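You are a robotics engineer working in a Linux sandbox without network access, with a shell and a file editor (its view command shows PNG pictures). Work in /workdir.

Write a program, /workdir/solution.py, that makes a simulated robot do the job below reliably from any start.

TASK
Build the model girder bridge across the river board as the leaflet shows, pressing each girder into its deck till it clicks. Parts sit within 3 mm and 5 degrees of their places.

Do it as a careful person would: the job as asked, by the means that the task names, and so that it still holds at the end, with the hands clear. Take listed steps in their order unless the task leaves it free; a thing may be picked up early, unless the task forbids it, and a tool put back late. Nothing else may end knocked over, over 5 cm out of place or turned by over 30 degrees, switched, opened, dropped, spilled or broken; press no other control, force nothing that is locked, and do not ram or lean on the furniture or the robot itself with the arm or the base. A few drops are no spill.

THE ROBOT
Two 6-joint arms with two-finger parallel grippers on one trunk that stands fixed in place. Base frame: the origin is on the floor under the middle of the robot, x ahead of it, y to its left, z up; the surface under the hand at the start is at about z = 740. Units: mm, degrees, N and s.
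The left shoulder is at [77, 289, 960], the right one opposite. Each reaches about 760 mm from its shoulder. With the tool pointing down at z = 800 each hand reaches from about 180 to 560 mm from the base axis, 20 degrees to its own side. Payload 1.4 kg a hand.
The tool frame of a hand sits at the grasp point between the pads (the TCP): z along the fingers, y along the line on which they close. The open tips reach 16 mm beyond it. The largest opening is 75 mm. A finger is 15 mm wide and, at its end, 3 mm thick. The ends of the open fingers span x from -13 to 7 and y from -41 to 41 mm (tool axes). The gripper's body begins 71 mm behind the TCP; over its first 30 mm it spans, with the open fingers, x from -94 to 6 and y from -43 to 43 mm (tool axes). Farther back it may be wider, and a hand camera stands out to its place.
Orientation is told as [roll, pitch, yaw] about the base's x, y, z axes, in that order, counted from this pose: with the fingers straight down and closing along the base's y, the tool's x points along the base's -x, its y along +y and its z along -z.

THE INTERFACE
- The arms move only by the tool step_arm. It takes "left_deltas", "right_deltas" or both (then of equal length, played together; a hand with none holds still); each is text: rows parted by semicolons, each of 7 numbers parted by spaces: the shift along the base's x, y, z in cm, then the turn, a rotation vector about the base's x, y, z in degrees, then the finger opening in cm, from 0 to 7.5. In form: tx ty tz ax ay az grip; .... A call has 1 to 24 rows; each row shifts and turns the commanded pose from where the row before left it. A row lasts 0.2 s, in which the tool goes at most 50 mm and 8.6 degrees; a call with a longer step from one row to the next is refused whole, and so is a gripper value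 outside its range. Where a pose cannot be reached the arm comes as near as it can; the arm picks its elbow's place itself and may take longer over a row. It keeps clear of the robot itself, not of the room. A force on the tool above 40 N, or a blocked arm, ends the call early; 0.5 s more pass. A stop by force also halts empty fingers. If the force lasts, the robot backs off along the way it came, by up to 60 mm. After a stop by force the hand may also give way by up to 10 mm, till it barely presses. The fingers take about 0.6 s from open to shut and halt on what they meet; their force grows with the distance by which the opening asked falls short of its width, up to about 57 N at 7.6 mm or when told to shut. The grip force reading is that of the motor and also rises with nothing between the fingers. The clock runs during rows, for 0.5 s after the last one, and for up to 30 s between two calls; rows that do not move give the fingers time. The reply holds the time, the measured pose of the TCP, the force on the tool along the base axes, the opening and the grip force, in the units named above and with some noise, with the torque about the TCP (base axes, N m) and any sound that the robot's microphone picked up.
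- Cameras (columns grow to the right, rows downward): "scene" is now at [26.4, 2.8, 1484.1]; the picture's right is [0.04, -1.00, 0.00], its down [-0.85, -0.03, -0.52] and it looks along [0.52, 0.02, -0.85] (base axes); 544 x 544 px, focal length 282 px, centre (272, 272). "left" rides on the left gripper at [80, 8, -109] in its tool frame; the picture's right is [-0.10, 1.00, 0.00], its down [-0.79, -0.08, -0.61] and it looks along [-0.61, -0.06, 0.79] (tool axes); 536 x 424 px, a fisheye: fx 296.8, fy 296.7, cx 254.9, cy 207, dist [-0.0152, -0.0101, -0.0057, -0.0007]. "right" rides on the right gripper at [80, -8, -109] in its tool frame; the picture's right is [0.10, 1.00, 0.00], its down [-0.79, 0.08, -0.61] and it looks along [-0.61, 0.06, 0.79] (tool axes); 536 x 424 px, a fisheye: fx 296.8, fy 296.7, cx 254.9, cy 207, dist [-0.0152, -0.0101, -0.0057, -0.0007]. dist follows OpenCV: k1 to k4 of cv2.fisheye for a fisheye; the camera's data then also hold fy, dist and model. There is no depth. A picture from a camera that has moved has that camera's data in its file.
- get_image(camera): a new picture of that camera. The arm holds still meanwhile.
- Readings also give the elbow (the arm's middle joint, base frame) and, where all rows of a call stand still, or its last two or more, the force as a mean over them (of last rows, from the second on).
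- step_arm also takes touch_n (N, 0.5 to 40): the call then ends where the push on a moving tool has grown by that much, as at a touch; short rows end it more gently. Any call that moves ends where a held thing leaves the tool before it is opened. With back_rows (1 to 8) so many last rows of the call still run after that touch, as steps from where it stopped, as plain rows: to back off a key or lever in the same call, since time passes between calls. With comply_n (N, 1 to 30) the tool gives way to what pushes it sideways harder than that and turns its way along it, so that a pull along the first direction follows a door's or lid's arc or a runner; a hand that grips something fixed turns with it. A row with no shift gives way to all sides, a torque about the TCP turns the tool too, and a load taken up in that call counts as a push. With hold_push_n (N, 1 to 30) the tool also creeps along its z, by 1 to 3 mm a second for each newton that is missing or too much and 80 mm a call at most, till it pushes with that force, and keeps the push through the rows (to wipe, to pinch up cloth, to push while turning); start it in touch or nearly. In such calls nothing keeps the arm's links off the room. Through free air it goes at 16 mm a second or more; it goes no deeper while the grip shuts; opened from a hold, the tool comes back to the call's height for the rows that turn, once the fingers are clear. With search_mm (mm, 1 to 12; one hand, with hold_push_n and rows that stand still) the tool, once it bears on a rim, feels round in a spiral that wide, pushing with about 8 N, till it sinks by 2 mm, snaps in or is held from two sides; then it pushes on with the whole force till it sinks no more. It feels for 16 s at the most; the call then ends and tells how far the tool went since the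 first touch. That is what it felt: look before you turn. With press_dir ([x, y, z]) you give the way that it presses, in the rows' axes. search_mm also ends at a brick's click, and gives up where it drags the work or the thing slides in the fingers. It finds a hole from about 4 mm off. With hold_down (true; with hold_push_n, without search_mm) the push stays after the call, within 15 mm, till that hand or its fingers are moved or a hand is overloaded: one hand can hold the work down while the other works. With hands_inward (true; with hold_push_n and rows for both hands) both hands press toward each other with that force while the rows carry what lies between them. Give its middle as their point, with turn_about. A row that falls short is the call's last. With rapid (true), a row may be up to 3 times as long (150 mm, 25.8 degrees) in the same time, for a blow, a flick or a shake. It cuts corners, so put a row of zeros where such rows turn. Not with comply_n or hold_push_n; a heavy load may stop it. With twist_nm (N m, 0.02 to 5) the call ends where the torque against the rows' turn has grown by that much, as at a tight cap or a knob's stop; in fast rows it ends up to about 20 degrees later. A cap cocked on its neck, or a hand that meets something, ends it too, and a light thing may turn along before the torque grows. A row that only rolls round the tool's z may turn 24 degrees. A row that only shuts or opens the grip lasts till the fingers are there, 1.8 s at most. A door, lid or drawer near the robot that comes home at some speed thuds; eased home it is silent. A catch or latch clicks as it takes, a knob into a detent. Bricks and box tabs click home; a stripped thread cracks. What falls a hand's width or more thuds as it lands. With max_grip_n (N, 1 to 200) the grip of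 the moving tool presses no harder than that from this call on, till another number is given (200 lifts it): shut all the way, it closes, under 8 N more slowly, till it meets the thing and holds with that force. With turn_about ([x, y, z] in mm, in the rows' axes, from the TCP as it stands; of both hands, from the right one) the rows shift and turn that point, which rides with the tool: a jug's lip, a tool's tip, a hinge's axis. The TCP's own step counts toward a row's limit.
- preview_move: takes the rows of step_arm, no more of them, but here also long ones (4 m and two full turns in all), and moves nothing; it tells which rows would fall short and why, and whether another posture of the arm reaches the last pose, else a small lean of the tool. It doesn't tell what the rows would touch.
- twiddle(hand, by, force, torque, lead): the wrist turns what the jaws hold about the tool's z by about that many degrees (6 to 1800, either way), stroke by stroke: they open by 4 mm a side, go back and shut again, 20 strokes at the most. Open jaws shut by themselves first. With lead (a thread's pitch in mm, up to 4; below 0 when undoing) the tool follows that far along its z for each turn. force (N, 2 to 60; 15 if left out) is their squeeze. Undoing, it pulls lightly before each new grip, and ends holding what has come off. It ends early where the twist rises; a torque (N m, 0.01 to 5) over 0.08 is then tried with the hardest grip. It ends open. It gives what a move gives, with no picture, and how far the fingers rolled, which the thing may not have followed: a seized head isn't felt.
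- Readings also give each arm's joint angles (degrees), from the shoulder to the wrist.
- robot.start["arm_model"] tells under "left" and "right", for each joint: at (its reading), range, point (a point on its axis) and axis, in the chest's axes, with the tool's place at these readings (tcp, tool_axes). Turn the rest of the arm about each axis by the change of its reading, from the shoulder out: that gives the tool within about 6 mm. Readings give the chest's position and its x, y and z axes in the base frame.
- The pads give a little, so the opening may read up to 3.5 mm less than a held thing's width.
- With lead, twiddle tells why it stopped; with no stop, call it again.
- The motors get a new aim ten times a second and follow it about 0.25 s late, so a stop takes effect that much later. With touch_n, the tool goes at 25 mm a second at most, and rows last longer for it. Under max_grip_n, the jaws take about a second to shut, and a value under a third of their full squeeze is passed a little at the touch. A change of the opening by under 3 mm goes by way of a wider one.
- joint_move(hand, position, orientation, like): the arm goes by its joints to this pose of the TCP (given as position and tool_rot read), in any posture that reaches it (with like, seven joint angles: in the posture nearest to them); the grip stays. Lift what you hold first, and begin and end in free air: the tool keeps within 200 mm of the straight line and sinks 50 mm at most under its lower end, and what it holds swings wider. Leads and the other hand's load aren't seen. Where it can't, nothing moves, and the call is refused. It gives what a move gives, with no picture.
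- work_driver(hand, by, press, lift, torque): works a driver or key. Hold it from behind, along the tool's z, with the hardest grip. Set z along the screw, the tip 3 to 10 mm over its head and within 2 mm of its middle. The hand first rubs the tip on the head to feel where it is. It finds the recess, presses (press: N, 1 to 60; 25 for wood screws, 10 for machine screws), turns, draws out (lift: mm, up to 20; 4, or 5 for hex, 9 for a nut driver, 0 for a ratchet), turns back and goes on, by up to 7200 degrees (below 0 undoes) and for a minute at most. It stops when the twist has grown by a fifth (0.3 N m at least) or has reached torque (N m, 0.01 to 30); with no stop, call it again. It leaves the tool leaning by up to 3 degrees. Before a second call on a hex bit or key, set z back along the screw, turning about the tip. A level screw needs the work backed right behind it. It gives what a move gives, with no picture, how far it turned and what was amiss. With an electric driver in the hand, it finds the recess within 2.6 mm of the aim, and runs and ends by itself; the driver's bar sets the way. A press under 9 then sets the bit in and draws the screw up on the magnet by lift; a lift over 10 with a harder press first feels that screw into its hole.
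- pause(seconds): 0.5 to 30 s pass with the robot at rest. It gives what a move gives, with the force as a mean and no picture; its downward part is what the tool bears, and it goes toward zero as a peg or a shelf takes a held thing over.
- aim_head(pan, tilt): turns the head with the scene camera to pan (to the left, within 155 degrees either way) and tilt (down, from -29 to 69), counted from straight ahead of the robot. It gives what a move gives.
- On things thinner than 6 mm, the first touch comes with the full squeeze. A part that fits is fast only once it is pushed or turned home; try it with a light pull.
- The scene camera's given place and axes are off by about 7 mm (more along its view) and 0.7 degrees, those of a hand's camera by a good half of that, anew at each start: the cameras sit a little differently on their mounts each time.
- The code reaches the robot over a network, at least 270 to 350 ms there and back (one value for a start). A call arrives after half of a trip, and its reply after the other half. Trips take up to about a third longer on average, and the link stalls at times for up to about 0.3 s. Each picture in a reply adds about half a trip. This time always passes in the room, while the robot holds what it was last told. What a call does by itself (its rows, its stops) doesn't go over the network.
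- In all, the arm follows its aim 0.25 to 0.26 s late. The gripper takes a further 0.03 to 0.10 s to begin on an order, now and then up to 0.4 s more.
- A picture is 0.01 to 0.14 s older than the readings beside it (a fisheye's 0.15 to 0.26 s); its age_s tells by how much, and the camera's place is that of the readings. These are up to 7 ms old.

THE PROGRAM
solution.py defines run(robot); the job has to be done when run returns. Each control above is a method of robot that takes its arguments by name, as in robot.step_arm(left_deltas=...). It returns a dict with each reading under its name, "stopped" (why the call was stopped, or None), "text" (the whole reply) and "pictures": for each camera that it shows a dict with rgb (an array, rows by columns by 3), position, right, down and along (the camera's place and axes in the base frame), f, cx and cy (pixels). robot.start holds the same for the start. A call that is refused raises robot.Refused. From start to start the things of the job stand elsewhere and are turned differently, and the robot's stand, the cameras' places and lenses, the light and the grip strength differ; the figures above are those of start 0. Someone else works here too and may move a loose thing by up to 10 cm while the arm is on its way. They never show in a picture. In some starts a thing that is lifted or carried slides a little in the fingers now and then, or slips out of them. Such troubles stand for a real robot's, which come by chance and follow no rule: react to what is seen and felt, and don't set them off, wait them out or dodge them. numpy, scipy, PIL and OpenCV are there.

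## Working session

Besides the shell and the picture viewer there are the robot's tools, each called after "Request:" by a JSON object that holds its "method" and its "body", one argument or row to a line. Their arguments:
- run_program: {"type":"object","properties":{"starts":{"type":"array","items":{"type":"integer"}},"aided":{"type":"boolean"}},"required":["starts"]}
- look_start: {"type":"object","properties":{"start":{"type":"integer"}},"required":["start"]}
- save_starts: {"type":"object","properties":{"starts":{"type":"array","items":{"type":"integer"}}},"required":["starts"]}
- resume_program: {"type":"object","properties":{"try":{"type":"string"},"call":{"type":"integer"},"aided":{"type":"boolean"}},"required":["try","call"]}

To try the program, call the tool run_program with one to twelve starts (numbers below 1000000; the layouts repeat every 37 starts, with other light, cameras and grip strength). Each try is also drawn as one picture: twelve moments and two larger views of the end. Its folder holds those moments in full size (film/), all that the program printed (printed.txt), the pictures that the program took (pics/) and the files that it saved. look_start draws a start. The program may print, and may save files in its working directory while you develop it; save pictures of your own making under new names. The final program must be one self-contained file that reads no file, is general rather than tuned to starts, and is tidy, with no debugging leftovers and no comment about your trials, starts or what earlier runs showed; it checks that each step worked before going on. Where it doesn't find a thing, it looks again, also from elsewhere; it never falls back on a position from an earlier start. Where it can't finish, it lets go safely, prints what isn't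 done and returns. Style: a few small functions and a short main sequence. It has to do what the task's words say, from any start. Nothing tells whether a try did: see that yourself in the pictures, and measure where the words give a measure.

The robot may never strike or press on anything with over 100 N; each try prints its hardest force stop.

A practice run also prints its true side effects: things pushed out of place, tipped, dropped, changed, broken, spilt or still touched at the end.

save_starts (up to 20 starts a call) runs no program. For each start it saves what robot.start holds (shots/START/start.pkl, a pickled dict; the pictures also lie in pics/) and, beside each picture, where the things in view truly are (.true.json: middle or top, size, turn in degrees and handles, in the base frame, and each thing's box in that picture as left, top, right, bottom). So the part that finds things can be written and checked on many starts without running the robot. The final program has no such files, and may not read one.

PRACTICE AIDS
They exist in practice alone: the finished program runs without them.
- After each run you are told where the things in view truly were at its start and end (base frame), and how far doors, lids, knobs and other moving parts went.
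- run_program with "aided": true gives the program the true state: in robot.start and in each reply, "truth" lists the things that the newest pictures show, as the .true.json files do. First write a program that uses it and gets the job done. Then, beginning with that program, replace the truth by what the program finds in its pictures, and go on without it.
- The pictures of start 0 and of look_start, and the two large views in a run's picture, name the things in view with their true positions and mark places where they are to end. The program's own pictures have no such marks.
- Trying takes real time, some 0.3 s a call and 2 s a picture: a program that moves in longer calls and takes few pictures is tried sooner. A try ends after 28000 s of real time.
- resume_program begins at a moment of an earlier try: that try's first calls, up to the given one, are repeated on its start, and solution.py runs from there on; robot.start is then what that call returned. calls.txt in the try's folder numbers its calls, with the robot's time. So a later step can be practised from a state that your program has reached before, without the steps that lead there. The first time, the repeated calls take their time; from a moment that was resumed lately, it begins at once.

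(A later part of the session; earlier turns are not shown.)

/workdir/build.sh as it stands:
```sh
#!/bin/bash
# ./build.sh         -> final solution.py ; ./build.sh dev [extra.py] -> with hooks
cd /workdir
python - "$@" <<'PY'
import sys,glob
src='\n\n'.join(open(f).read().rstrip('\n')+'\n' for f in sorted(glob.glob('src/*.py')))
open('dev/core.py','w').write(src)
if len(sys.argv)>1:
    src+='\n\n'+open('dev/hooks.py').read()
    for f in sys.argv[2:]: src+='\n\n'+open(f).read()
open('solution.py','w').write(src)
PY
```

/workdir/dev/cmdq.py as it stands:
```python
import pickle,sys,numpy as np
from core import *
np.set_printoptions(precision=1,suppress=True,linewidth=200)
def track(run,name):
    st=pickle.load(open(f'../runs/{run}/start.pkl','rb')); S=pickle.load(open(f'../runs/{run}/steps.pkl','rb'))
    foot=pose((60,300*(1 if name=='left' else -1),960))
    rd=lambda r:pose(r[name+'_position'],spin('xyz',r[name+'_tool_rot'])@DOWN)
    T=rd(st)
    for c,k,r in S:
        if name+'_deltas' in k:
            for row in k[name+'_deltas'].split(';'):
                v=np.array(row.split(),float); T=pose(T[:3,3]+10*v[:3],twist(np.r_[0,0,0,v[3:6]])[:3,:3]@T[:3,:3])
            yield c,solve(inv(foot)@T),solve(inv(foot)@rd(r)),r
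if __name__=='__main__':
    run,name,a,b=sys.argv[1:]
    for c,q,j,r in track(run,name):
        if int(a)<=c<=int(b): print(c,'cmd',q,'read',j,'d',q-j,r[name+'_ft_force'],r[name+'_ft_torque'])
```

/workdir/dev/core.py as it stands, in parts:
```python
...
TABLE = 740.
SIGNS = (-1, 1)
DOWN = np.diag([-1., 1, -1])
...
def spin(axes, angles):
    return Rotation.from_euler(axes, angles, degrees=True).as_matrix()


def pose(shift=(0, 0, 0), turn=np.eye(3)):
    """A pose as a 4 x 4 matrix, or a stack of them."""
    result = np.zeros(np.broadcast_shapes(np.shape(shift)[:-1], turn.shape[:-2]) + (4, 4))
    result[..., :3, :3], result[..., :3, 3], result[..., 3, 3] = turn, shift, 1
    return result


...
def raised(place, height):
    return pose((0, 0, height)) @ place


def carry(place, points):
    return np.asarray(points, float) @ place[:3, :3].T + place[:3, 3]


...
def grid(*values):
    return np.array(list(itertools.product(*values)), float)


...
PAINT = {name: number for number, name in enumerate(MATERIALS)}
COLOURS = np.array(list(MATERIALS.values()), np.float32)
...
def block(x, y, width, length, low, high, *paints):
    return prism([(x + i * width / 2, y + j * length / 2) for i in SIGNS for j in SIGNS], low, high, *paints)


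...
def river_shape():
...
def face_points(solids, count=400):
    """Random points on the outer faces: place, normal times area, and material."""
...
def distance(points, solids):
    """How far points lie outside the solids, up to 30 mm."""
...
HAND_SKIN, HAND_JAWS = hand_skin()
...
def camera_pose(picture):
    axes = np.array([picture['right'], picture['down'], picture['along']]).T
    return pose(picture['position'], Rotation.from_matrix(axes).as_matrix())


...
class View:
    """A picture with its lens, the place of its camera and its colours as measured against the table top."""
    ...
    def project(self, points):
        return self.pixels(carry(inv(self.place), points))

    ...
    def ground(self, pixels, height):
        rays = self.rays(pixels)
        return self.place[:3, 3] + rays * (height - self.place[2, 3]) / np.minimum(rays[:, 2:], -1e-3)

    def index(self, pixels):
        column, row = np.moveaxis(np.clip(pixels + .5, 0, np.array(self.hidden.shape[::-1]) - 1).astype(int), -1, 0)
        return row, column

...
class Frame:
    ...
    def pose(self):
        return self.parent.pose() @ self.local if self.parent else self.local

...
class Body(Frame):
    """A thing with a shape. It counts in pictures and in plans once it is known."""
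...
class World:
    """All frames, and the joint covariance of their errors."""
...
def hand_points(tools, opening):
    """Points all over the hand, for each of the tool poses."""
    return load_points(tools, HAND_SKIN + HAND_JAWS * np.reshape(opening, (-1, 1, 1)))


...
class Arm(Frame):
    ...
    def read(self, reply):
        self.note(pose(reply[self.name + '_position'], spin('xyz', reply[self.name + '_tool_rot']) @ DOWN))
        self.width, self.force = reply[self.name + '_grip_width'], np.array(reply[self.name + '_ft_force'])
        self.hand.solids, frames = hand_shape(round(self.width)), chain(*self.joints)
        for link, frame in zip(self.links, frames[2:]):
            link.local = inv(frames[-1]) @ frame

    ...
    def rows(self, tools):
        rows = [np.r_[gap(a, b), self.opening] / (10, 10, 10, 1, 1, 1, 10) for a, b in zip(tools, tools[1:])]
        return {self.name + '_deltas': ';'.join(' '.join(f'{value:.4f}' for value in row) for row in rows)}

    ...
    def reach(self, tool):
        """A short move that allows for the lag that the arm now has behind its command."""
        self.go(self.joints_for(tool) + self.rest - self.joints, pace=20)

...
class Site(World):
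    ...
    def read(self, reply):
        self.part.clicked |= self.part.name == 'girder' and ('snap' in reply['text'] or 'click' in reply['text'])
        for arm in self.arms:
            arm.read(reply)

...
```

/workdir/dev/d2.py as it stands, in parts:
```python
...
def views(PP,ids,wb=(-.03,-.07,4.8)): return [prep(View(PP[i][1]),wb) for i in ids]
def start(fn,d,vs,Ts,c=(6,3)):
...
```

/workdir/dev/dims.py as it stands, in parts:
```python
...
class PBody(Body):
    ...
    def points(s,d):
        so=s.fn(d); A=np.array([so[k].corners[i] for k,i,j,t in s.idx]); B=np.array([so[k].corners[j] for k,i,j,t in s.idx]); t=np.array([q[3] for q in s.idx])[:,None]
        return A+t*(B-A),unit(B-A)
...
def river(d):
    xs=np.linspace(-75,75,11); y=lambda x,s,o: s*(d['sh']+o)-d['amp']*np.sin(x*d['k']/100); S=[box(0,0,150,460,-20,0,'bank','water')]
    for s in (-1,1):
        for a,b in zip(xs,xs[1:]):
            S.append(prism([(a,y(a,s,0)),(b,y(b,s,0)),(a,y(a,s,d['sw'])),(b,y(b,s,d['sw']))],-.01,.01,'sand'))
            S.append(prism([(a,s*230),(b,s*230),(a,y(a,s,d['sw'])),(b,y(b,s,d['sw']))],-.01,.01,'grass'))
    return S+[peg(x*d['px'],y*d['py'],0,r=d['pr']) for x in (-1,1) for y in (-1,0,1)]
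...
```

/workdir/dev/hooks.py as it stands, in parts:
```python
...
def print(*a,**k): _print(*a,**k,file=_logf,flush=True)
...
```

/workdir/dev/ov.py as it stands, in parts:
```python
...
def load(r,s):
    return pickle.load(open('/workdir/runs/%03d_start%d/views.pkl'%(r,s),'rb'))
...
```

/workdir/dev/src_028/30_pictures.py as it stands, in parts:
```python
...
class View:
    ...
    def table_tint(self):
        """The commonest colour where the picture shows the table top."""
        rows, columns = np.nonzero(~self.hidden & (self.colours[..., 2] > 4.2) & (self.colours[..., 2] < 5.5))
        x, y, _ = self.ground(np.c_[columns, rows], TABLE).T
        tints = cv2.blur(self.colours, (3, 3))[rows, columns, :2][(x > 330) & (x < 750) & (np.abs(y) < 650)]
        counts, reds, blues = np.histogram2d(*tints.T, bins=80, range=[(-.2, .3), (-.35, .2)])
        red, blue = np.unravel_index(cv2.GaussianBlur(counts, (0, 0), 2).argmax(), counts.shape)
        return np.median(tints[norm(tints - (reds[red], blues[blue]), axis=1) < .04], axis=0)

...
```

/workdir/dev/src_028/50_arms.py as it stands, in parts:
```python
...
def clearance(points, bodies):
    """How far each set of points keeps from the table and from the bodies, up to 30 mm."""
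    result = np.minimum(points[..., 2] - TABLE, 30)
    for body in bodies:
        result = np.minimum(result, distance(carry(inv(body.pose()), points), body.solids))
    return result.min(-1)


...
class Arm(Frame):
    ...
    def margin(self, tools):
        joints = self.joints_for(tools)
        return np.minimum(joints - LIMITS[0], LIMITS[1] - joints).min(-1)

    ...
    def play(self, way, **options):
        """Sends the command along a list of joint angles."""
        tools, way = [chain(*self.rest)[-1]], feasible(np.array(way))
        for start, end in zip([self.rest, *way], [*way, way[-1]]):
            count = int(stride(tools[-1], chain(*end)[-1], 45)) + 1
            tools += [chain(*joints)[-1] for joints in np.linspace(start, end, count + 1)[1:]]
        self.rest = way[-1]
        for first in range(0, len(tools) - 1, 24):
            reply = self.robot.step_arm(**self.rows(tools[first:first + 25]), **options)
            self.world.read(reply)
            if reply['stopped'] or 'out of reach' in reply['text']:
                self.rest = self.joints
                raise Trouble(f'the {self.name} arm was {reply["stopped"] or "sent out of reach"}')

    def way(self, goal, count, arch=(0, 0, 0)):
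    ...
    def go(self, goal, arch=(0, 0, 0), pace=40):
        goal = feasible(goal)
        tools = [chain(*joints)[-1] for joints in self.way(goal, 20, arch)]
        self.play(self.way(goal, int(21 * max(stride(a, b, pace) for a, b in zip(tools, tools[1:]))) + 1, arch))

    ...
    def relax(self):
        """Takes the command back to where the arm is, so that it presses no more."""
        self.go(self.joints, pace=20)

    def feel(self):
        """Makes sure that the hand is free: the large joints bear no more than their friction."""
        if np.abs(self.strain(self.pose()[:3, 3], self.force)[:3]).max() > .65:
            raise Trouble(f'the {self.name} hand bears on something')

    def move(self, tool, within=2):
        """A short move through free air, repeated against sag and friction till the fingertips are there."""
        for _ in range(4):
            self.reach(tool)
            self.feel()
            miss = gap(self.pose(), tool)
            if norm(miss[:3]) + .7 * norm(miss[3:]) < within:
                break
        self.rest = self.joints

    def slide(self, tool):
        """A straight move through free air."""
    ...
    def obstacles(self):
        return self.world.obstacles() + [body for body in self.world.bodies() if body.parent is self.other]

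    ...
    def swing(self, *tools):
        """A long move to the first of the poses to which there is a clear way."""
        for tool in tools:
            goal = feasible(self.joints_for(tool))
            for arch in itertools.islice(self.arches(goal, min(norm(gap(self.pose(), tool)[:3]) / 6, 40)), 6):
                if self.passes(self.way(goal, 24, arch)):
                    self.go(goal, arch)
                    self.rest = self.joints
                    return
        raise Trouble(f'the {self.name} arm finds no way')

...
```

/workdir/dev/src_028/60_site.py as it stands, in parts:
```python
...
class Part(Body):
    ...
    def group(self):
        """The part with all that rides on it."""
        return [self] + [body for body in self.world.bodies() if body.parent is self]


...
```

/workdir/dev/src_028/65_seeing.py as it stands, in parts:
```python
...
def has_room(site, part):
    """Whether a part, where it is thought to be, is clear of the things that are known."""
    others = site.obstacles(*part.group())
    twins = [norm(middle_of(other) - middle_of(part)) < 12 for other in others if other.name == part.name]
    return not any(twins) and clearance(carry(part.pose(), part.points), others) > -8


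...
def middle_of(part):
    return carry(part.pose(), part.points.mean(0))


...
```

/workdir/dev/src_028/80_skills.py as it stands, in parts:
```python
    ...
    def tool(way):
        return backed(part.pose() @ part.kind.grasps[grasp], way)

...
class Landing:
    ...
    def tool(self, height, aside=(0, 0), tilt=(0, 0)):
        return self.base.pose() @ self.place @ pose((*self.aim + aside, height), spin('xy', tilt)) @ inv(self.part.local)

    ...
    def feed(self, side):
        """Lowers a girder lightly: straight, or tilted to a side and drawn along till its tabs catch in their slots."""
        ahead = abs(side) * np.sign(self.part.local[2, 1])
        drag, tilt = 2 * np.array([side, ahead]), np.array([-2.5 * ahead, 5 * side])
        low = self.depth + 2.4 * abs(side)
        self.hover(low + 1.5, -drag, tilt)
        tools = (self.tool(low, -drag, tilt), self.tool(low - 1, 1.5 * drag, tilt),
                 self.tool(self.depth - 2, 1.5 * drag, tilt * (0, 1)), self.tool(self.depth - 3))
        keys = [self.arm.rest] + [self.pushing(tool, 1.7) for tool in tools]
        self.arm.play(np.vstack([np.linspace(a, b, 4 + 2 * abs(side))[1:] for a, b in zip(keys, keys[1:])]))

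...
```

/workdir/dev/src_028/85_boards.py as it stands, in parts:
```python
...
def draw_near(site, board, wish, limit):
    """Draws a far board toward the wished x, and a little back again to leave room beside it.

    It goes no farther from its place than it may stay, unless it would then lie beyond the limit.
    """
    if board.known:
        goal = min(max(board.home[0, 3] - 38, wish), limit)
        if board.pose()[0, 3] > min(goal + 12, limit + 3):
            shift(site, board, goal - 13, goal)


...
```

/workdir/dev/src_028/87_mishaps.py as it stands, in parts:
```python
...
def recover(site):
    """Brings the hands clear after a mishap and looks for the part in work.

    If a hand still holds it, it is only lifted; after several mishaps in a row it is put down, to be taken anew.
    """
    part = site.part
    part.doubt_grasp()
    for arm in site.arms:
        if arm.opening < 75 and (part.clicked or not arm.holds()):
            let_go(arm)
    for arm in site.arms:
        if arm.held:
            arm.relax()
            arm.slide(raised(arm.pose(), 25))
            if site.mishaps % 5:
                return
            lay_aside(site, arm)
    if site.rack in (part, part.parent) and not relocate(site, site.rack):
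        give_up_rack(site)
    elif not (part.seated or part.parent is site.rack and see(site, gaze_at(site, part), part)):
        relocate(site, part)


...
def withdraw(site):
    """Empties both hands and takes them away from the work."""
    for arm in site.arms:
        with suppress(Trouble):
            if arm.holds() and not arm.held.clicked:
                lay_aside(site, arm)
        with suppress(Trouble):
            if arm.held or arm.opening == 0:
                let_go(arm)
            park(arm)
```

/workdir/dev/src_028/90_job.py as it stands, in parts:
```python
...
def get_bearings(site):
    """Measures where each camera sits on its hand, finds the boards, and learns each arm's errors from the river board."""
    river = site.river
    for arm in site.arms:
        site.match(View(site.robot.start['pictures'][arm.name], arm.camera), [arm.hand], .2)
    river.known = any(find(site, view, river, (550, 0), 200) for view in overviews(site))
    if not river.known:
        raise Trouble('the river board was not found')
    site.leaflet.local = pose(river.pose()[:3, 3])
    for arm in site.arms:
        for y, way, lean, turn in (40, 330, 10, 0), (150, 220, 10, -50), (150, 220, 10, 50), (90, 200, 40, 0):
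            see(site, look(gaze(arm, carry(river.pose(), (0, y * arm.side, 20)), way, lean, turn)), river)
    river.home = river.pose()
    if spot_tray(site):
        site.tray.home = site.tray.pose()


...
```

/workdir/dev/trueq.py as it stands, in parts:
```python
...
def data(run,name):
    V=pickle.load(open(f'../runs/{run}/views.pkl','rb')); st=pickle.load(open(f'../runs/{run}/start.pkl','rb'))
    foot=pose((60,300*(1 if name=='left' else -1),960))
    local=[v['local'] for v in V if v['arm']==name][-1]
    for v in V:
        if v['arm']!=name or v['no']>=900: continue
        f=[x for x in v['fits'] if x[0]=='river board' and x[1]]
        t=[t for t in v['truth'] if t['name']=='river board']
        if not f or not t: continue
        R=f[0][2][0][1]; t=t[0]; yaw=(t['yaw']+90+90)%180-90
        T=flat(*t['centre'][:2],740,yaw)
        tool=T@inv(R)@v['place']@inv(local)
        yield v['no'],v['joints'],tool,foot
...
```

```bash
cd /workdir/dev; cat > /tmp/t.py <<'E'
import sys; sys.path.insert(0,'/workdir/dev')
from cmdq import *
import glob,os,re
w=World(); stand=Body(w,'stand',[block(0, 0, 324, 860, 790, 893, 'black')]+[block(60, 300 * side, 130, 130, 890, 990, 'black') for side in SIGNS])
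for run in sorted(glob.glob('/workdir/runs/02[678]_*')):
    log=open(run+'/log.txt').read()
    bad=[int(m) for m in re.findall(r"TEXT (\d+) .*out of reach.*robot's body",log)]
    S=pickle.load(open(run+'/steps.pkl','rb')); rows=[]
    for c,k,r in S:
        name='left' if 'left_deltas' in k else 'right'
        T=pose(r[name+'_position'],spin('xyz',r[name+'_tool_rot'])@DOWN)
        P=hand_points(T[None],r[name+'_grip_width'])[0]; d=distance(P,stand.solids)
        if d.min()<22 or c in bad: rows.append((round(d.min(),1),c,'BAD' if c in bad else '',P[d.argmin()].round(0).tolist(),HAND_SKIN[d.argmin()].round(0).tolist()))
    rows.sort()
    if rows: print(run[-11:],[r for r in rows if r[2]],'ok:',[r for r in rows if not r[2]][:1])
E
python /tmp/t.py; grep -n "robot's body" dry.py | head; sed -n 1,200p dry.py | grep -n 'preview' 
```

```text
026_start31 [] ok: [(np.float64(12.8), 150, '', [175.0, 362.0, 897.0], [104.0, -22.0, -116.0])]
027_start24 [] ok: [(np.float64(5.2), 142, '', [167.0, 330.0, 882.0], [104.0, -22.0, -135.0])]
/027_start3 [] ok: [(np.float64(12.7), 241, '', [175.0, 236.0, 840.0], [104.0, 22.0, -135.0])]
/027_start8 [] ok: [(np.float64(3.7), 231, '', [166.0, 415.0, 896.0], [104.0, -22.0, -135.0])]
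028_start12 [] ok: [(np.float64(11.7), 515, '', [174.0, 157.0, 850.0], [6.0, -23.0, -70.0])]
028_start13 [] ok: [(np.float64(18.7), 470, '', [181.0, -43.0, 852.0], [6.0, -23.0, -70.0])]
/028_start2 [(np.float64(2.1), 185, 'BAD', [164.0, 392.0, 866.0], [6.0, 22.0, -54.0])] ok: [(np.float64(-4.2), 190, '', [158.0, 393.0, 881.0], [6.0, 23.0, -70.0])]
028_start30 [] ok: [(np.float64(9.9), 328, '', [172.0, -113.0, 903.0], [-84.0, 47.0, -200.0])]
/028_start4 [(np.float64(1.2), 195, 'BAD', [163.0, 415.0, 871.0], [6.0, -23.0, -70.0]), (np.float64(1.5), 182, 'BAD', [163.0, 416.0, 860.0], [6.0, -23.0, -70.0])] ok: [(np.float64(-4.6), 200, '', [157.0, 408.0, 870.0], [6.0, -23.0, -70.0])]
/028_start9 [] ok: [(np.float64(2.7), 649, '', [165.0, -10.0, 884.0], [104.0, -22.0, -135.0])]
14:    def preview_move(s,**k): return {'text':''}
```

```bash
cd /workdir; ls shots | tr '\n' ' '; cat > /tmp/t.py <<'E'
import sys; sys.path.insert(0,'/workdir/dev')
from core import *
import pickle,glob
np.set_printoptions(precision=3,suppress=True,linewidth=200)
class Cam:
    parent=None
    def __init__(s,p): s.p=camera_pose(p); s.tint=(0,0); s.local=pose((80,0,-109),np.array([[0,1,0],[-.79,0,-.61],[-.61,0,.79]]).T)
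    def pose(s): return s.p
def tints(self):
    rows, columns = np.nonzero(~self.hidden & (self.raw > 4.2) & (self.raw < 5.5))
    x, y, _ = self.ground(np.c_[columns, rows], TABLE).T
    return cv2.blur(self.colours, (3, 3))[rows, columns, :2][(x > 330) & (x < 750) & (np.abs(y) < 650)]
def old(t):
    counts, reds, blues = np.histogram2d(*t.T, bins=80, range=[(-.2, .3), (-.35, .2)])
    red, blue = np.unravel_index(cv2.GaussianBlur(counts, (0, 0), 2).argmax(), counts.shape)
    return np.median(t[norm(t - (reds[red], blues[blue]), axis=1) < .04], axis=0)
def new(tints):
    tints=tints[::20]
    tries = grid(np.arange(-.2, .3, .01), np.arange(-.35, .2, .01)).astype(np.float32)
    shares = [(norm((tints - tries[:, None] - c[:2]) / c[4:6], axis=-1) < 1).mean(1) for c in COLOURS[1:5]]
    sc=np.sqrt(shares).sum(0)
    best = tries[sc.argmax()]
    return np.median(tints[norm(tints - best, axis=1) < .04], axis=0), sc.max(), sc[norm(tries-best,axis=1)>.12].max()
fs=sorted(glob.glob('/workdir/shots/*/start.pkl'))+sorted(glob.glob('/workdir/runs/028*36/start.pkl'))
A=[]
for f in fs:
    s=pickle.load(open(f,'rb'))
    for n,p in s['pictures'].items():
        v=View(p,Cam(p)); v.raw=np.log(v.rgb.mean(2)+3); t=tints(v); a=old(t); b,s1,s2=new(t); A.append(np.r_[b,s1-s2])
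        if norm(a-b)>.015 or s1-s2<.25: print(f.split('/')[-2],n,len(t),a,b,round(s1,2),round(s2,2))
A=np.array(A); print(A.min(0),A.max(0),A.mean(0),A.std(0))
E
time python /tmp/t.py
```

```text
0 1 10 11 12 13 14 15 16 17 18 19 2 20 21 22 23 24 25 26 27 28 29 3 30 31 32 33 34 35 36 37 38 39 4 5 6 7 8 9 0 left 63691 [ 0.097 -0.162] [ 0.09  -0.128] 1.3 0.62
10 left 73243 [ 0.105 -0.158] [ 0.102 -0.142] 1.35 0.61
12 scene 19058 [ 0.068 -0.119] [ 0.071 -0.118] 0.89 0.78
13 scene 23537 [ 0.033 -0.149] [ 0.035 -0.149] 1.15 0.93
14 scene 23361 [-0.014 -0.081] [-0.013 -0.08 ] 1.17 0.95
14 right 28122 [ 0.027 -0.131] [ 0.026 -0.131] 1.19 0.95
2 scene 18653 [ 0.004 -0.129] [ 0.006 -0.131] 1.03 0.86
20 left 67616 [ 0.065 -0.138] [ 0.059 -0.112] 1.31 0.67
22 scene 19475 [ 0.013 -0.11 ] [ 0.014 -0.112] 1.09 0.86
26 right 46029 [ 0.065 -0.12 ] [ 0.065 -0.121] 1.15 0.94
28 left 54982 [ 0.054 -0.182] [ 0.048 -0.161] 1.38 0.68
36 left 36641 [ 0.152 -0.348] [ 0.026 -0.135] 1.53 0.63
37 left 69471 [ 0.092 -0.154] [ 0.086 -0.119] 1.33 0.61
39 scene 34234 [ 0.13  -0.127] [ 0.09  -0.106] 1.05 0.76
8 left 72121 [ 0.056 -0.148] [ 0.049 -0.12 ] 1.23 0.63
9 scene 22322 [ 0.093 -0.175] [ 0.088 -0.157] 1.28 0.79
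028_start36 left 36640 [ 0.152 -0.348] [ 0.027 -0.135] 1.54 0.63
[-0.061 -0.194  0.109] [ 0.137 -0.02   0.907] [ 0.04  -0.12   0.561] [0.035 0.03  0.172]
real	1m49.712s
user	1m52.521s
sys	0m9.520s
```

```bash
cd /workdir; cat > /tmp/t2.py <<'E'
exec(open('/tmp/t.py').read().split('fs=sorted')[0])
w=World(); river=Body(w,'river',river_shape()); pts,nor,paint=face_points(river.solids,1500)
up=(nor[:,2]>0)&np.isin(paint,[PAINT['water'],PAINT['grass']]); pts,paint=pts[up],paint[up]
E=[]
for run in sorted(glob.glob('/workdir/runs/028_*')):
    V=pickle.load(open(run+'/views.pkl','rb')); s=pickle.load(open(run+'/start.pkl','rb'))
    for n in 'left','right',None:
        ideal=[]
        vs=[v for v in V if v['arm']==n and v['no']<60 and any(f[0]=='river board' and f[1] for f in v['fits'])][:4]
        for v in vs:
            p=dict(v['picture'],rgb=cv2.imdecode(v['picture']['rgb'],1)); c=Cam(p); c.p=v['place']; vw=View(p,c)
            px=vw.project(carry(v['fits'][0][2][0][1],pts)); i=vw.index(px); ok=~vw.hidden[i]&(vw.rgb[i].mean(-1)>45)
            d=vw.colours[i][:,:2]-COLOURS[paint,:2]
            ideal.append(np.mean([np.median(d[ok&(paint==k)],0) for k in set(paint)],0))
        if n: p=s['pictures'][n]; vw=View(p,Cam(p))
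        vw.raw=np.log(vw.rgb.mean(2)+3); t=tints(vw); a=old(t); b,s1,s2=new(t); I=np.mean(ideal,0)
        E.append(np.r_[a-I,b-I]); print(run[-7:],n,I,a-I,b-I,round(s1-s2,2))
E=np.array(E); print(np.median(E,0),np.median(np.abs(E-np.median(E,0)),0))
E
python /tmp/t2.py
```

```text
_start0 left [ 0.083 -0.131] [ 0.013 -0.03 ] [0.006 0.004] 0.67
_start0 right [ 0.086 -0.166] [-0.009  0.04 ] [-0.009  0.039] 0.74
_start0 None [ 0.055 -0.129] [-0.     0.019] [0.001 0.008] 0.57
start12 left [ 0.043 -0.102] [0.001 0.005] [0.004 0.001] 0.73
start12 right [ 0.057 -0.128] [-0.003  0.019] [-0.003  0.02 ] 0.78
start12 None [ 0.063 -0.139] [0.008 0.001] [0.006 0.006] 0.23
start13 left [ 0.013 -0.128] [-0.011 -0.001] [-0.011 -0.002] 0.63
start13 right [ 0.033 -0.179] [0.015 0.028] [0.015 0.028] 0.48
start13 None [ 0.037 -0.17 ] [0.008 0.009] [0.007 0.012] 0.16
_start2 left [ 0.016 -0.133] [-0.001  0.003] [-0.     0.001] 0.76
_start2 right [-0.028 -0.101] [-0.001  0.016] [-0.     0.015] 0.73
_start2 None [ 0.005 -0.134] [0.    0.002] [ 0.001 -0.001] 0.46
start21 left [ 0.068 -0.144] [-0.017 -0.008] [-0.017 -0.007] 0.5
start21 right [ 0.118 -0.172] [-0.039  0.038] [-0.039  0.038] 0.4
start21 None [ 0.028 -0.129] [ 0.002 -0.001] [-0.002  0.004] 0.43
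start25 left [ 0.095 -0.167] [ 0.01  -0.003] [0.01  0.002] 0.82
start25 right [ 0.083 -0.149] [-0.02   0.038] [-0.02   0.039] 0.62
start25 None [ 0.072 -0.133] [-0.007  0.009] [-0.005  0.005] 0.46
start28 left [ 0.044 -0.162] [ 0.01 -0.02] [0.004 0.001] 0.7
start28 right [ 0.15  -0.245] [-0.034  0.051] [-0.033  0.051] 0.7
start28 None [-0.01  -0.104] [0.009 0.001] [ 0.01 -0.  ] 0.59
start30 left [ 0.029 -0.129] [-0.003 -0.023] [-0.008 -0.011] 0.67
start30 right [ 0.067 -0.169] [0.001 0.028] [0.001 0.028] 0.69
start30 None [ 0.064 -0.128] [ 0.    -0.023] [-0.003 -0.012] 0.56
start36 left [ 0.017 -0.125] [ 0.135 -0.223] [ 0.009 -0.01 ] 0.91
start36 right [ 0.09  -0.142] [-0.039  0.039] [-0.039  0.039] 0.54
start36 None [ 0.031 -0.108] [-0.003  0.012] [-0.003  0.01 ] 0.54
_start4 left [ 0.094 -0.141] [-0.008 -0.018] [-0.009 -0.017] 0.72
_start4 right [ 0.074 -0.158] [0.014 0.018] [0.015 0.018] 0.6
_start4 None [ 0.058 -0.132] [-0.002  0.009] [-0.005  0.012] 0.24
_start7 left [ 0.022 -0.152] [ 0.005 -0.024] [ 0.005 -0.023] 0.74
_start7 right [-0.019 -0.143] [-0.001  0.028] [-0.     0.027] 0.68
_start7 None [ 0.038 -0.181] [-0.009  0.023] [-0.004  0.008] 0.38
_start9 left [ 0.076 -0.113] [-0.041 -0.018] [-0.041 -0.017] 0.37
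_start9 right [ 0.032 -0.14 ] [-0.021  0.032] [-0.021  0.031] 0.7
_start9 None [ 0.096 -0.155] [-0.001 -0.01 ] [-0.004 -0.003] 0.52
[-0.001  0.007 -0.003  0.006] [0.008 0.017 0.007 0.011]
```

```bash
cd /workdir; cat > /tmp/t3.py <<'E'
exec(open('/tmp/t.py').read().split('fs=sorted')[0])
w=World(); river=Body(w,'river',river_shape()); pts,nor,paint=face_points(river.solids,1500)
up=(nor[:,2]>0)&np.isin(paint,[PAINT['water'],PAINT['grass']]); pts,paint=pts[up],paint[up]
def new2(tints):
    tints=tints[::len(tints)//1500+1]
    tries = grid(np.arange(-.2, .3, .007), np.arange(-.35, .2, .007)).astype(np.float32)
    shares = [np.exp(-(((tints - tries[:, None] - c[:2]) / c[4:6])**2).sum(-1)/2).mean(1) for c in COLOURS[1:5]]
    sc=np.sqrt(shares).sum(0)
    best = tries[sc.argmax()]
    return best, sc.max(), sc[norm(tries-best,axis=1)>.15].max()
E=[]
for run in sorted(glob.glob('/workdir/runs/02[78]_*')):
    V=pickle.load(open(run+'/views.pkl','rb'))
    for n in 'left','right',None:
        ideal=[]
        vs=[v for v in V if v['arm']==n and v['no']<60 and any(f[0]=='river board' and f[1] for f in v['fits'])][:4]
        for v in vs[::-1]:
            p=dict(v['picture'],rgb=cv2.imdecode(v['picture']['rgb'],1)); c=Cam(p); c.p=v['place']; vw=View(p,c)
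            px=vw.project(carry(v['fits'][0][2][0][1],pts)); i=vw.index(px); ok=~vw.hidden[i]&(vw.rgb[i].mean(-1)>45)
            d=vw.colours[i][:,:2]-COLOURS[paint,:2]
            ideal.append(np.mean([np.median(d[ok&(paint==k)],0) for k in set(paint)],0))
        vw.raw=np.log(vw.rgb.mean(2)+3); t=tints(vw); b,s1,s2=new2(t); I=np.mean(ideal,0)
        E.append(np.r_[v['tint']-I,b-I,s1-s2,len(t)]); 
        if s1-s2<.3 or norm(b-I)>.03: print(run[-7:],n,I,v['tint']-I,b-I,round(s1-s2,2),len(t))
E=np.array(E); print(np.median(E,0),np.median(np.abs(E-np.median(E,0)),0),E.min(0))
E
time python /tmp/t3.py
```

```text
start26 right [ 0.097 -0.164] [-0.032  0.044] [-0.024  0.024] 0.87 60823
_start9 left [ 0.072 -0.112] [-0.037 -0.019] [-0.041  0.007] 0.86 60228
start12 None [ 0.063 -0.139] [0.007 0.005] [0.01  0.006] 0.3 24488
start13 right [ 0.033 -0.179] [0.015 0.028] [0.026 0.025] 0.46 51882
start13 None [ 0.037 -0.17 ] [0.002 0.004] [0.008 0.009] 0.16 29743
start21 right [ 0.118 -0.172] [-0.039  0.038] [-0.024  0.018] 1.03 58187
start28 right [ 0.15  -0.245] [-0.034  0.051] [-0.028  0.035] 0.97 65107
start36 right [ 0.09  -0.142] [-0.039  0.039] [-0.031  0.016] 0.97 81030
_start4 None [ 0.058 -0.132] [-0.005  0.007] [-0.006  0.013] 0.24 29841
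_start9 left [ 0.076 -0.113] [-0.041 -0.018] [-0.045  0.008] 0.82 61511
[   -0.004     0.002    -0.005     0.006     0.814 60210.5  ] [    0.008     0.018     0.009     0.007     0.177 20890.   ] [   -0.041    -0.223    -0.045    -0.015     0.156 21222.   ]
real	1m14.620s
user	1m15.725s
sys	0m4.369s
```

```bash
cd /workdir; python - <<'E'
import re
def sub(f,a,b):
    s=open('src/'+f).read(); assert s.count(a)==1,(f,a,s.count(a)); open('src/'+f,'w').write(s.replace(a,b))
sub('30_pictures.py','''        """The commonest colour where the picture shows the table top."""''','''        """The colour of the table top that best explains the picture, along with the colours of the boards on it."""''')
sub('30_pictures.py','''(np.abs(y) < 650)]
        counts, reds, blues = np.histogram2d(*tints.T, bins=80, range=[(-.2, .3), (-.35, .2)])
        red, blue = np.unravel_index(cv2.GaussianBlur(counts, (0, 0), 2).argmax(), counts.shape)
        return np.median(tints[norm(tints - (reds[red], blues[blue]), axis=1) < .04], axis=0)
''','''(np.abs(y) < 650)]
        tries = grid(np.arange(-.13, .21, .007), np.arange(-.29, .05, .007))
        deviations = (norm((tints[::30] - tries[:, None] - colour[:2]) / colour[4:6], axis=-1) for colour in COLOURS[1:5])
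        return tries[sum(np.sqrt(np.exp(-deviation ** 2 / 2).sum(1)) for deviation in deviations).argmax()]
''')
sub('90_job.py','''[arm.hand], .2)
''','''[arm.hand], .2)
        arm.camera.tint = None
''')
# lag handling
sub('50_arms.py','''        self.go(self.joints, pace=20)

''','''        self.go(self.joints, pace=20)
        self.rest = self.joints

    def arrive(self):
        """Counts further moves from where the arm has come to rest. A wrist that was held up is first relaxed."""
        if np.abs(self.rest - self.joints)[3:].max() > 3.5:
            self.relax()
        self.rest = self.joints

''')
sub('50_arms.py','''                break
        self.rest = self.joints
''','''                break
        self.arrive()
''')
sub('50_arms.py','''        self.feel()
        self.rest = self.joints
''','''        self.feel()
        self.arrive()
''')
sub('50_arms.py','''                    self.go(goal, arch)
                    self.rest = self.joints
''','''                    self.go(goal, arch)
                    self.arrive()
''')
sub('80_skills.py','''        ahead = abs(side) * np.sign(self.part.local[2, 1])
''','''        side = max(side, -side, key=lambda sign: min(self.arm.margin(self.tool(self.depth + 12, tilt=(0, 5 * sign))), 5))
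        ahead = abs(side) * np.sign(self.part.local[2, 1])
''')
sub('87_mishaps.py','''            arm.slide(raised(arm.pose(), 25))
''','''            with suppress(Trouble):
                arm.slide(raised(arm.pose(), 25))
''')
sub('65_seeing.py','''    others = site.obstacles(*part.group())
    twins = [norm(middle_of(other) - middle_of(part)) < 12 for other in others if other.name == part.name]
    return not any(twins) and clearance(carry(part.pose(), part.points), others) > -8
''','''    others, points = site.obstacles(*part.group()), carry(part.pose(), part.points)
    shared = clearance(points[:, None] + (0, 0, 0), [other for other in others if other.name == part.name]) < 2
    return shared.mean() < .4 and clearance(points, others) > -8
''')
sub('85_boards.py','goal - 13, goal','goal - 17, goal')
sub('60_site.py','block(0, 0, 324, 860','block(0, 0, 342, 860')
E
grep -n 'def clearance' -A8 src/50_arms.py
```

```text
46:def clearance(points, bodies):
47-    """How far each set of points keeps from the table and from the bodies, up to 30 mm."""
48-    result = np.minimum(points[..., 2] - TABLE, 30)
49-    for body in bodies:
50-        result = np.minimum(result, distance(carry(inv(body.pose()), points), body.solids))
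51-    return result.min(-1)
52-
53-
54-def load_points(tools, points):
```

```bash
cd /workdir; python - <<'E'
def sub(f,a,b):
    s=open('src/'+f).read(); assert s.count(a)==1,(f,a,s.count(a)); open('src/'+f,'w').write(s.replace(a,b))
sub('65_seeing.py','''    shared = clearance(points[:, None] + (0, 0, 0), [other for other in others if other.name == part.name]) < 2
    return shared.mean() < .4 and clearance(points, others) > -8
''','''    shared = [(distance(carry(inv(other.pose()), points), other.solids) < 2).mean() for other in others if other.name == part.name]
    return max(shared, default=0) < .4 and clearance(points, others) > -8
''')
E
cd dev; cat > /tmp/t.py <<'E'
import sys; sys.path.insert(0,'/workdir/dev')
from cmdq import *
import re
for s in 9,28,7,12,13,30,0,21:
    run=f'028_start{s}'; log=open(f'../runs/{run}/log.txt').read()
    ends={int(m) for m in re.findall(r'(?:swing|move) \w+ (\d+)',log)}
    for name in 'left','right':
        L=list(track(run,name)); out=[]
        for (c0,q0,j0,r0),(c,q,j,r) in zip(L,L[1:]):
            d=np.abs((q-j)-(q0-j0))[3:].max(); rise=r[name+'_position'][2]-r0[name+'_position'][2]
            if d>2.2 and (c in ends or rise>15): out.append('%d:%.1f%s'%(c,d,'e' if c in ends else 'u'))
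        print(run,name,*out)
E
python /tmp/t.py
```

```text
028_start9 left
028_start9 right 644:2.4u
028_start28 left 559:2.6u 560:2.6e
028_start28 right
028_start7 left
028_start7 right 603:4.4u 604:5.3e
028_start12 left
028_start12 right
028_start13 left
028_start13 right
028_start30 left
028_start30 right
028_start0 left
028_start0 right 604:2.4u 605:2.7e
028_start21 left 396:3.2u 924:2.2u
028_start21 right
```

```bash
cd /workdir; ./build.sh dev; cat dev/all.sh; cat dev/dry.py | head -70
```

```text
#!/bin/bash
cd /workdir/dev; export OMP_NUM_THREADS=1 OPENBLAS_NUM_THREADS=1
L=${@:-$(seq 0 36)}; i=0; A=; B=
for n in $L; do if [ $((i%2)) = 0 ]; then A="$A $n"; else B="$B $n"; fi; i=$((i+1)); done
python dry.py $A > dry_a.txt 2>&1 & python dry.py $B > dry_b.txt 2>&1; wait
cat dry_a.txt dry_b.txt | uniq > dry.txt; cat dry.txt
"""Kinematic dry run of the whole program on a layout: perfect arm, perfect sight."""
from tp import *
import core,os
class Bot:
    class Refused(Exception): pass
    def __init__(s,n):
        s.start=pickle.load(open(f'/workdir/shots/{n}/start.pkl','rb')); s.calls=0; s.nrows=0
        s.P={a:pose(s.start[a+'_position'],spin('xyz',s.start[a+'_tool_rot'])@DOWN) for a in('left','right')}; s.w={'left':75,'right':75}
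    def reply(s):
        r={'text':'','stopped':None}
        for a,P in s.P.items():
            r[a+'_position']=P[:3,3]; r[a+'_tool_rot']=Rotation.from_matrix(P[:3,:3]@DOWN).as_euler('xyz',degrees=True); r[a+'_grip_width']=s.w[a]; r[a+'_ft_force']=[0,0,0]
        return r
    def preview_move(s,**k): return {'text':''}
    def aim_head(s,**k): pass
    def step_arm(s,**k):
        a='left' if 'left_deltas' in k else 'right'; s.calls+=1
        rows=np.array([r.split() for r in k[a+'_deltas'].split(';')],float); assert len(rows)<=24
        for r in rows:
            assert norm(r[:3])<=5 and norm(r[3:6])<=8.6,r
            s.P[a]=pose(s.P[a][:3,3]+10*r[:3],Rotation.from_rotvec(r[3:6],degrees=True).as_matrix()@s.P[a][:3,:3]); s.nrows+=1
        s.w[a]=10*r[6] or s.shut[a]
        return s.reply()
    shut={}
def say(*a): OUT.append(' '.join(str(x) for x in a))
def dry(n,dx=0):
    global OUT; OUT=[]; t0=time.process_time()
    bot=Bot(n); site=Site(bot); th=truth(n); true={}
    for name,parts in site.parts.items():
        for p,t in zip(parts,[t for t in th if t['name']==NAMES[name]]):
            true[p]=flat(*t['centre'][:2],max(t['foot_top_z'][0],740),(t['yaw']+180)%180-90)
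            if name=='abutment': true[p]=flat(*t['centre'][:2],max(t['foot_top_z'][0],740),t['yaw']-90)
            if t['tilt']>60: true[p]=flat(*t['centre'][:2],760,t['yaw']-90)@pose(turn=spin('x',90-180*(int(os.environ.get('SEED',0))%2)))@pose((0,0,-33))
    rng=np.random.default_rng(n+1000*int(os.environ.get('SEED',0)))
    if os.environ.get('SEED'):
        for arm in site.arms: arm.local=arm.local+np.r_[rng.normal(size=6)*(1.5,1.5,1.5,2,2,2),np.zeros(12)]; arm.parent.correct(rng.normal(size=6)*(4,4,4,.8,.8,.8))
    db=[t for t in th if t['name']=='deck board']; edge=[db[0]['centre'][0]+80 if db else true[site.parts['bracing'][0]][0,3]+123]
    river=site.river; river.local=true[river]; river.known=True; river.home=river.pose(); site.leaflet.local=pose(river.pose()[:3,3])
    tray=site.tray; tray.home=flat(edge[0]-80,db[0]['centre'][1] if db else river.home[1,3],740)
    def spot_tray(site):
        for arm in site.arms: park(arm)
        tray.attach(None,0,flat(edge[0]-80,tray.home[1,3],740)); return True
    core.spot_tray=spot_tray; core.relocate=lambda site,part:True
    core.look=lambda arm:None; core.see=lambda *a:True
    def find(site,view,part,middle,radius):
        if part.known: return True
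        if part in true: part.attach(None,0,true[part]); return True
    core.find=find
    def search(site,parts):
        for p in parts:
            if not p.known:
                if p not in true: say('unseen',p.name); true[p]=flat(river.home[0,3]-100,river.home[1,3]+560,740)
                p.known=find(site,None,p,0,0); gaze_at(site,p)
    core.search=search
    def cheapest(site,part,costs):
        arm,g=_cheapest(site,part,costs); bot.shut[arm.name]=part.kind.widths[g]; say(part.name[:3],arm.name[0].upper()+'%.0f'%costs.min())
        if arm.other.held:
            r=hand_room(np.array([backed(part.pose()@part.kind.grasps[g],w) for w in (0,25,50)]),part.kind.openings[g],[arm.other.hand,*arm.other.links]).min()
            say('(h%.0f)'%r if r<14 else '(h)')
        return arm,g
    core.cheapest=cheapest
    def drag(site,arm,board,goal):
        d=goal-board.pose()[0,3]; tool=pose((d,0,0))@arm.pose(); m=arm.margin(tool); arm.slide(tool); board.local=pose((d,0,0))@board.local; say('drag%+.0f'%d+('(margin %.0f!)'%m if m<2 else ''))
        if board is river and goal-75<edge[0]:
            for p in site.parts['deck']+site.parts['bracing']:
                if p in true: true[p]=pose((goal-75-edge[0],0,0))@true[p]
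            edge[0]=goal-75
        if board is river:
            for p in site.parts['deck']:
                if p in true: true[p]=pose((min(0,goal-75-carry(true[p],p.points)[:,0].max()),0,0))@true[p]
```

```bash
cd /workdir; SEED=1 timeout 560 dev/all.sh 2>&1 | cut -c1-330
```

```text
(no output)
```

```bash
cd /workdir; pgrep -f dry.py; cat dev/dry_a.txt dev/dry_b.txt | cut -c1-330
```

```text
0 x565 riv R10 drag-47 drag+17 abu L11 abu R0 abu L8 foo L3 pie L1 dec R4 dec L2 gir R15 gir R3 rac R1 drag-55 drag+17 gir R6 gir R0 bra L5 bra R8 | rows 2100 cpu 35
2 x472 abu L10 abu R0 abu L2 foo L16 foo L2 pie L0 dec L1 dec L1 gir L1 gir L5 gir R1 gir R16 gir L3 (h) bra L4 bra L2 | rows 2092 cpu 41
4 x452 abu L10 abu R0 abu L1 foo L16 foo R3 pie L1 dec R1 dec L1 gir R2 gir R0 gir R1 gir R0 bra L16 bra R17 | rows 2084 cpu 40
6 x570 riv L7 drag-52 drag+17 abu L11 abu L0 foo L4 pie L0 dec L6 dec L1 gir R22 gir L8 (h) gir R3 rac R1 drag-58 drag+17 gir R12 gir R2 bra L4 bra R12 | rows 1960 cpu 36
8 x597 riv L12 drag-61 drag+17 abu L12 abu L0 foo L5 pie L1 dec R8 dec L2 gir R12 gir R19 gir L4 (h) rac R2 drag-56 drag+17 gir R2 gir R16 gir L1 (h) bra L23 bra L11 riv L13 drag+16 | rows 2095 cpu 34
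10 x589 riv L12 drag-65 drag+17 abu L11 abu R0 abu L40 abu L0 foo L3 pie L1 dec R4 dec L3 gir R32 gir L19 (h) gir R4 (h) gir R5 rac R2 drag-55 drag+17 gir R12 gir R4 bra L5 bra R8 riv L13 drag+20 | rows 2381 cpu 36
12 x498 abu L1 abu L12 abu L1 foo L3 pie L12 pie L0 dec L1 dec L1 gir L3 gir L13 gir R2 gir R18 gir L3 (h) bra L5 bra L3 | rows 2004 cpu 37
14 x583 riv R9 drag-56 drag+17 abu L13 abu R1 abu L24 abu L0 foo L7 pie L4 dec R1 dec L8 gir R9 gir R2 rac R1 drag-55 drag+17 gir R4 gir R1 bra L15 bra R5 | rows 2190 cpu 35
16 x584 riv R12 drag-55 drag+17 abu L14 abu R4 abu L2 foo L10 pie L3 dec R3 dec L12 gir R18 gir L3 (h13) gir R3 rac R2 drag-55 drag+17 gir R18 gir L2 (h) rac R1 drag-28 gir R5 bra L13 bra R4 rac R1 drag+38 | rows 2415 cpu 33
18 x488 abu L11 abu R1 abu L0 foo L17 foo R4 pie L1 dec R1 dec L1 gir R4 gir R1 gir R1 gir R0 bra L4 bra R3 | rows 2115 cpu 40
20 x587 riv L12 drag-55 drag+17 abu L11 abu R0 abu L23 abu L0 foo L3 pie L3 dec R4 dec L2 gir R20 gir L4 (h13) gir R5 rac R2 drag-55 drag+17 gir R19 gir L4 (h13) gir R13 bra L3 bra R13 | rows 2274 cpu 34
22 x530 abu L10 abu R0 abu L5 foo L3 pie L1 dec R6 dec L2 gir L12 gir R5 gir R20 gir L3 (h13) gir R10 bra L4 bra R11 | rows 1922 cpu 32
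24 x626 riv L17 drag-87 drag+17 abu L25 abu R4 (h) abu L27 abu L0 foo L4 pie L3 dec R5 dec L3 gir R31 gir L11 (h) gir R5 rac R2 drag-103 drag+17 gir R16 gir L2 (h13) gir R4 bra L8 bra R15 rac R1 drag+58 riv L13 drag+42 tra L8 drag+23 | rows 2613 cpu 31
26 x584 riv L7 drag-66 drag+17 abu L13 abu L2 abu L2 foo L2 pie L1 dec L3 dec L2 gir R35 gir L17 (h) gir R10 rac R1 drag-56 drag+17 gir R20 gir L4 (h) gir R3 bra L7 bra L10 riv L13 drag+21 | rows 2125 cpu 33
28 x570 riv L5 drag-58 drag+17 abu L1 abu L11 foo L3 pie L0 dec L4 dec L2 rac R34 drag-28 gir L44 gir R19 (h) gir R5 gir R19 gir R1 bra L8 bra L9 | rows 1925 cpu 35
1 x635 riv L17 drag-102 drag+17 abu L11 abu R0 abu L13 abu L0 foo L6 pie L3 dec R7 dec L3 gir R16 gir L3 (h) gir R17 gir L2 (h) rac R2 drag-98 drag+17 gir R3 gir R22 gir L5 (h13) bra L24 bra L6 rac R1 drag+53 riv L14 drag+57 tra L8 drag+29 | rows 2585 cpu 34
3 x579 riv R7 drag-55 drag+17 abu L17 abu R1 abu L15 foo L15 pie R7 dec R2 dec R8 gir R6 gir R4 rac R3 drag-57 drag+17 gir R1 gir R1 bra R9 bra R9 | rows 2142 cpu 35
5 x594 riv R13 drag-55 drag+17 abu L12 abu R1 abu L0 foo L11 pie L7 dec R3 dec L4 gir R29 gir L7 (h) gir R4 rac R2 drag-62 drag+17 gir R18 gir L3 (h) gir R5 bra L13 bra R5 rac R1 drag+17 | rows 2273 cpu 34
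7 x579 riv L12 drag-55 drag+17 abu L11 abu R0 abu L1 foo L3 pie L3 dec R4 dec L2 gir R15 gir L1 (h) gir R2 rac R1 drag-55 drag+17 gir R7 gir R2 bra L3 bra R13 | rows 2174 cpu 35
9 x647 riv R16 drag-108 drag+17 abu L11 abu R0 abu L24 abu L2 foo L16 pie R3 dec R2 dec L7 gir R21 gir L6 (h13) gir R7 rac R2 drag-94 drag+17 gir R5 rac R1 drag-28 gir R3 bra R9 bra R12 rac R2 drag+77 riv R13 drag+63 tra R8 drag+23 | rows 2531 cpu 34
11 x594 riv L13 drag-55 drag+17 abu L19 abu R2 abu L23 abu L0 foo L9 pie L14 dec R4 dec L3 gir R27 gir L6 (h) gir R6 rac R2 drag-55 drag+17 gir R18 gir L3 (h13) gir R7 bra L10 bra R6 | rows 2254 cpu 34
13 x501 abu L10 abu R0 abu L0 foo L3 pie L1 dec R1 dec L2 gir R5 gir R1 gir R1 gir R0 bra L4 bra R2 | rows 1920 cpu 37
15 x483 abu L4 abu L21 abu L0 foo L4 pie L1 dec L1 dec L1 gir R3 gir L6 gir R1 gir R15 gir L2 (h) bra L5 bra L2 | rows 1866 cpu 38
17 x591 riv R13 drag-55 drag+17 abu L12 abu R1 abu L23 abu L0 foo L7 pie L4 dec R2 dec L3 gir R16 gir L3 (h) gir R6 rac R2 drag-57 drag+17 gir R6 gir R1 bra L5 bra R6 | rows 2254 cpu 33
19 x589 riv R8 drag-56 drag+17 abu L10 abu R0 abu L2 foo L16 pie L9 dec R2 dec L8 gir R5 gir R7 rac R1 drag-60 drag+17 gir R4 gir R2 bra R8 bra R14 | rows 2072 cpu 35
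21 x638 riv L17 drag-102 drag+17 abu L15 abu R3 abu L27 abu L0 foo L3 pie L2 dec R7 dec L2 rac R35 drag-28 gir R53 gir L23 (h) gir R14 rac R2 drag-71 drag+17 gir R20 gir L2 (h13) rac R1 drag-28 gir R6 bra L6 bra R13 rac R2 drag+82 riv L13 drag+57 tra L8 drag+40 | rows 2657 cpu 36
23 x482 abu L10 abu R0 abu L21 abu L0 foo L3 pie L2 dec R1 dec L1 gir R7 gir R1 gir R2 gir R1 bra L4 bra R6 | rows 2030 cpu 35
25 x581 riv L8 drag-60 drag+17 abu L7 abu L4 foo L2 pie L1 dec L5 dec L3 gir R37 gir L16 (h) gir R6 rac R2 drag-64 drag+17 gir R21 gir L4 (h) gir R6 bra L7 bra R11 rac R1 drag+19 | rows 2053 cpu 29
27 x570 riv R7 drag-52 drag+17 abu L10 abu R0 abu L3 foo L12 pie L6 dec R2 dec L4 gir R6 gir R2 rac R2 drag-54 drag+17 gir R1 gir R1 bra L11 bra R3 | rows 2016 cpu 34
29 x600 riv L14 drag-61 drag+17 abu L12 abu R2 abu L5 foo L10 pie L25 pie L1 dec R3 dec L2 gir R15 gir L1 (h13) gir R5 rac R1 drag-63 drag+17 gir R10 gir R2 bra L10 bra R5 rac R1 drag+18 riv L13 drag+16 | rows 2367 cpu 32
```

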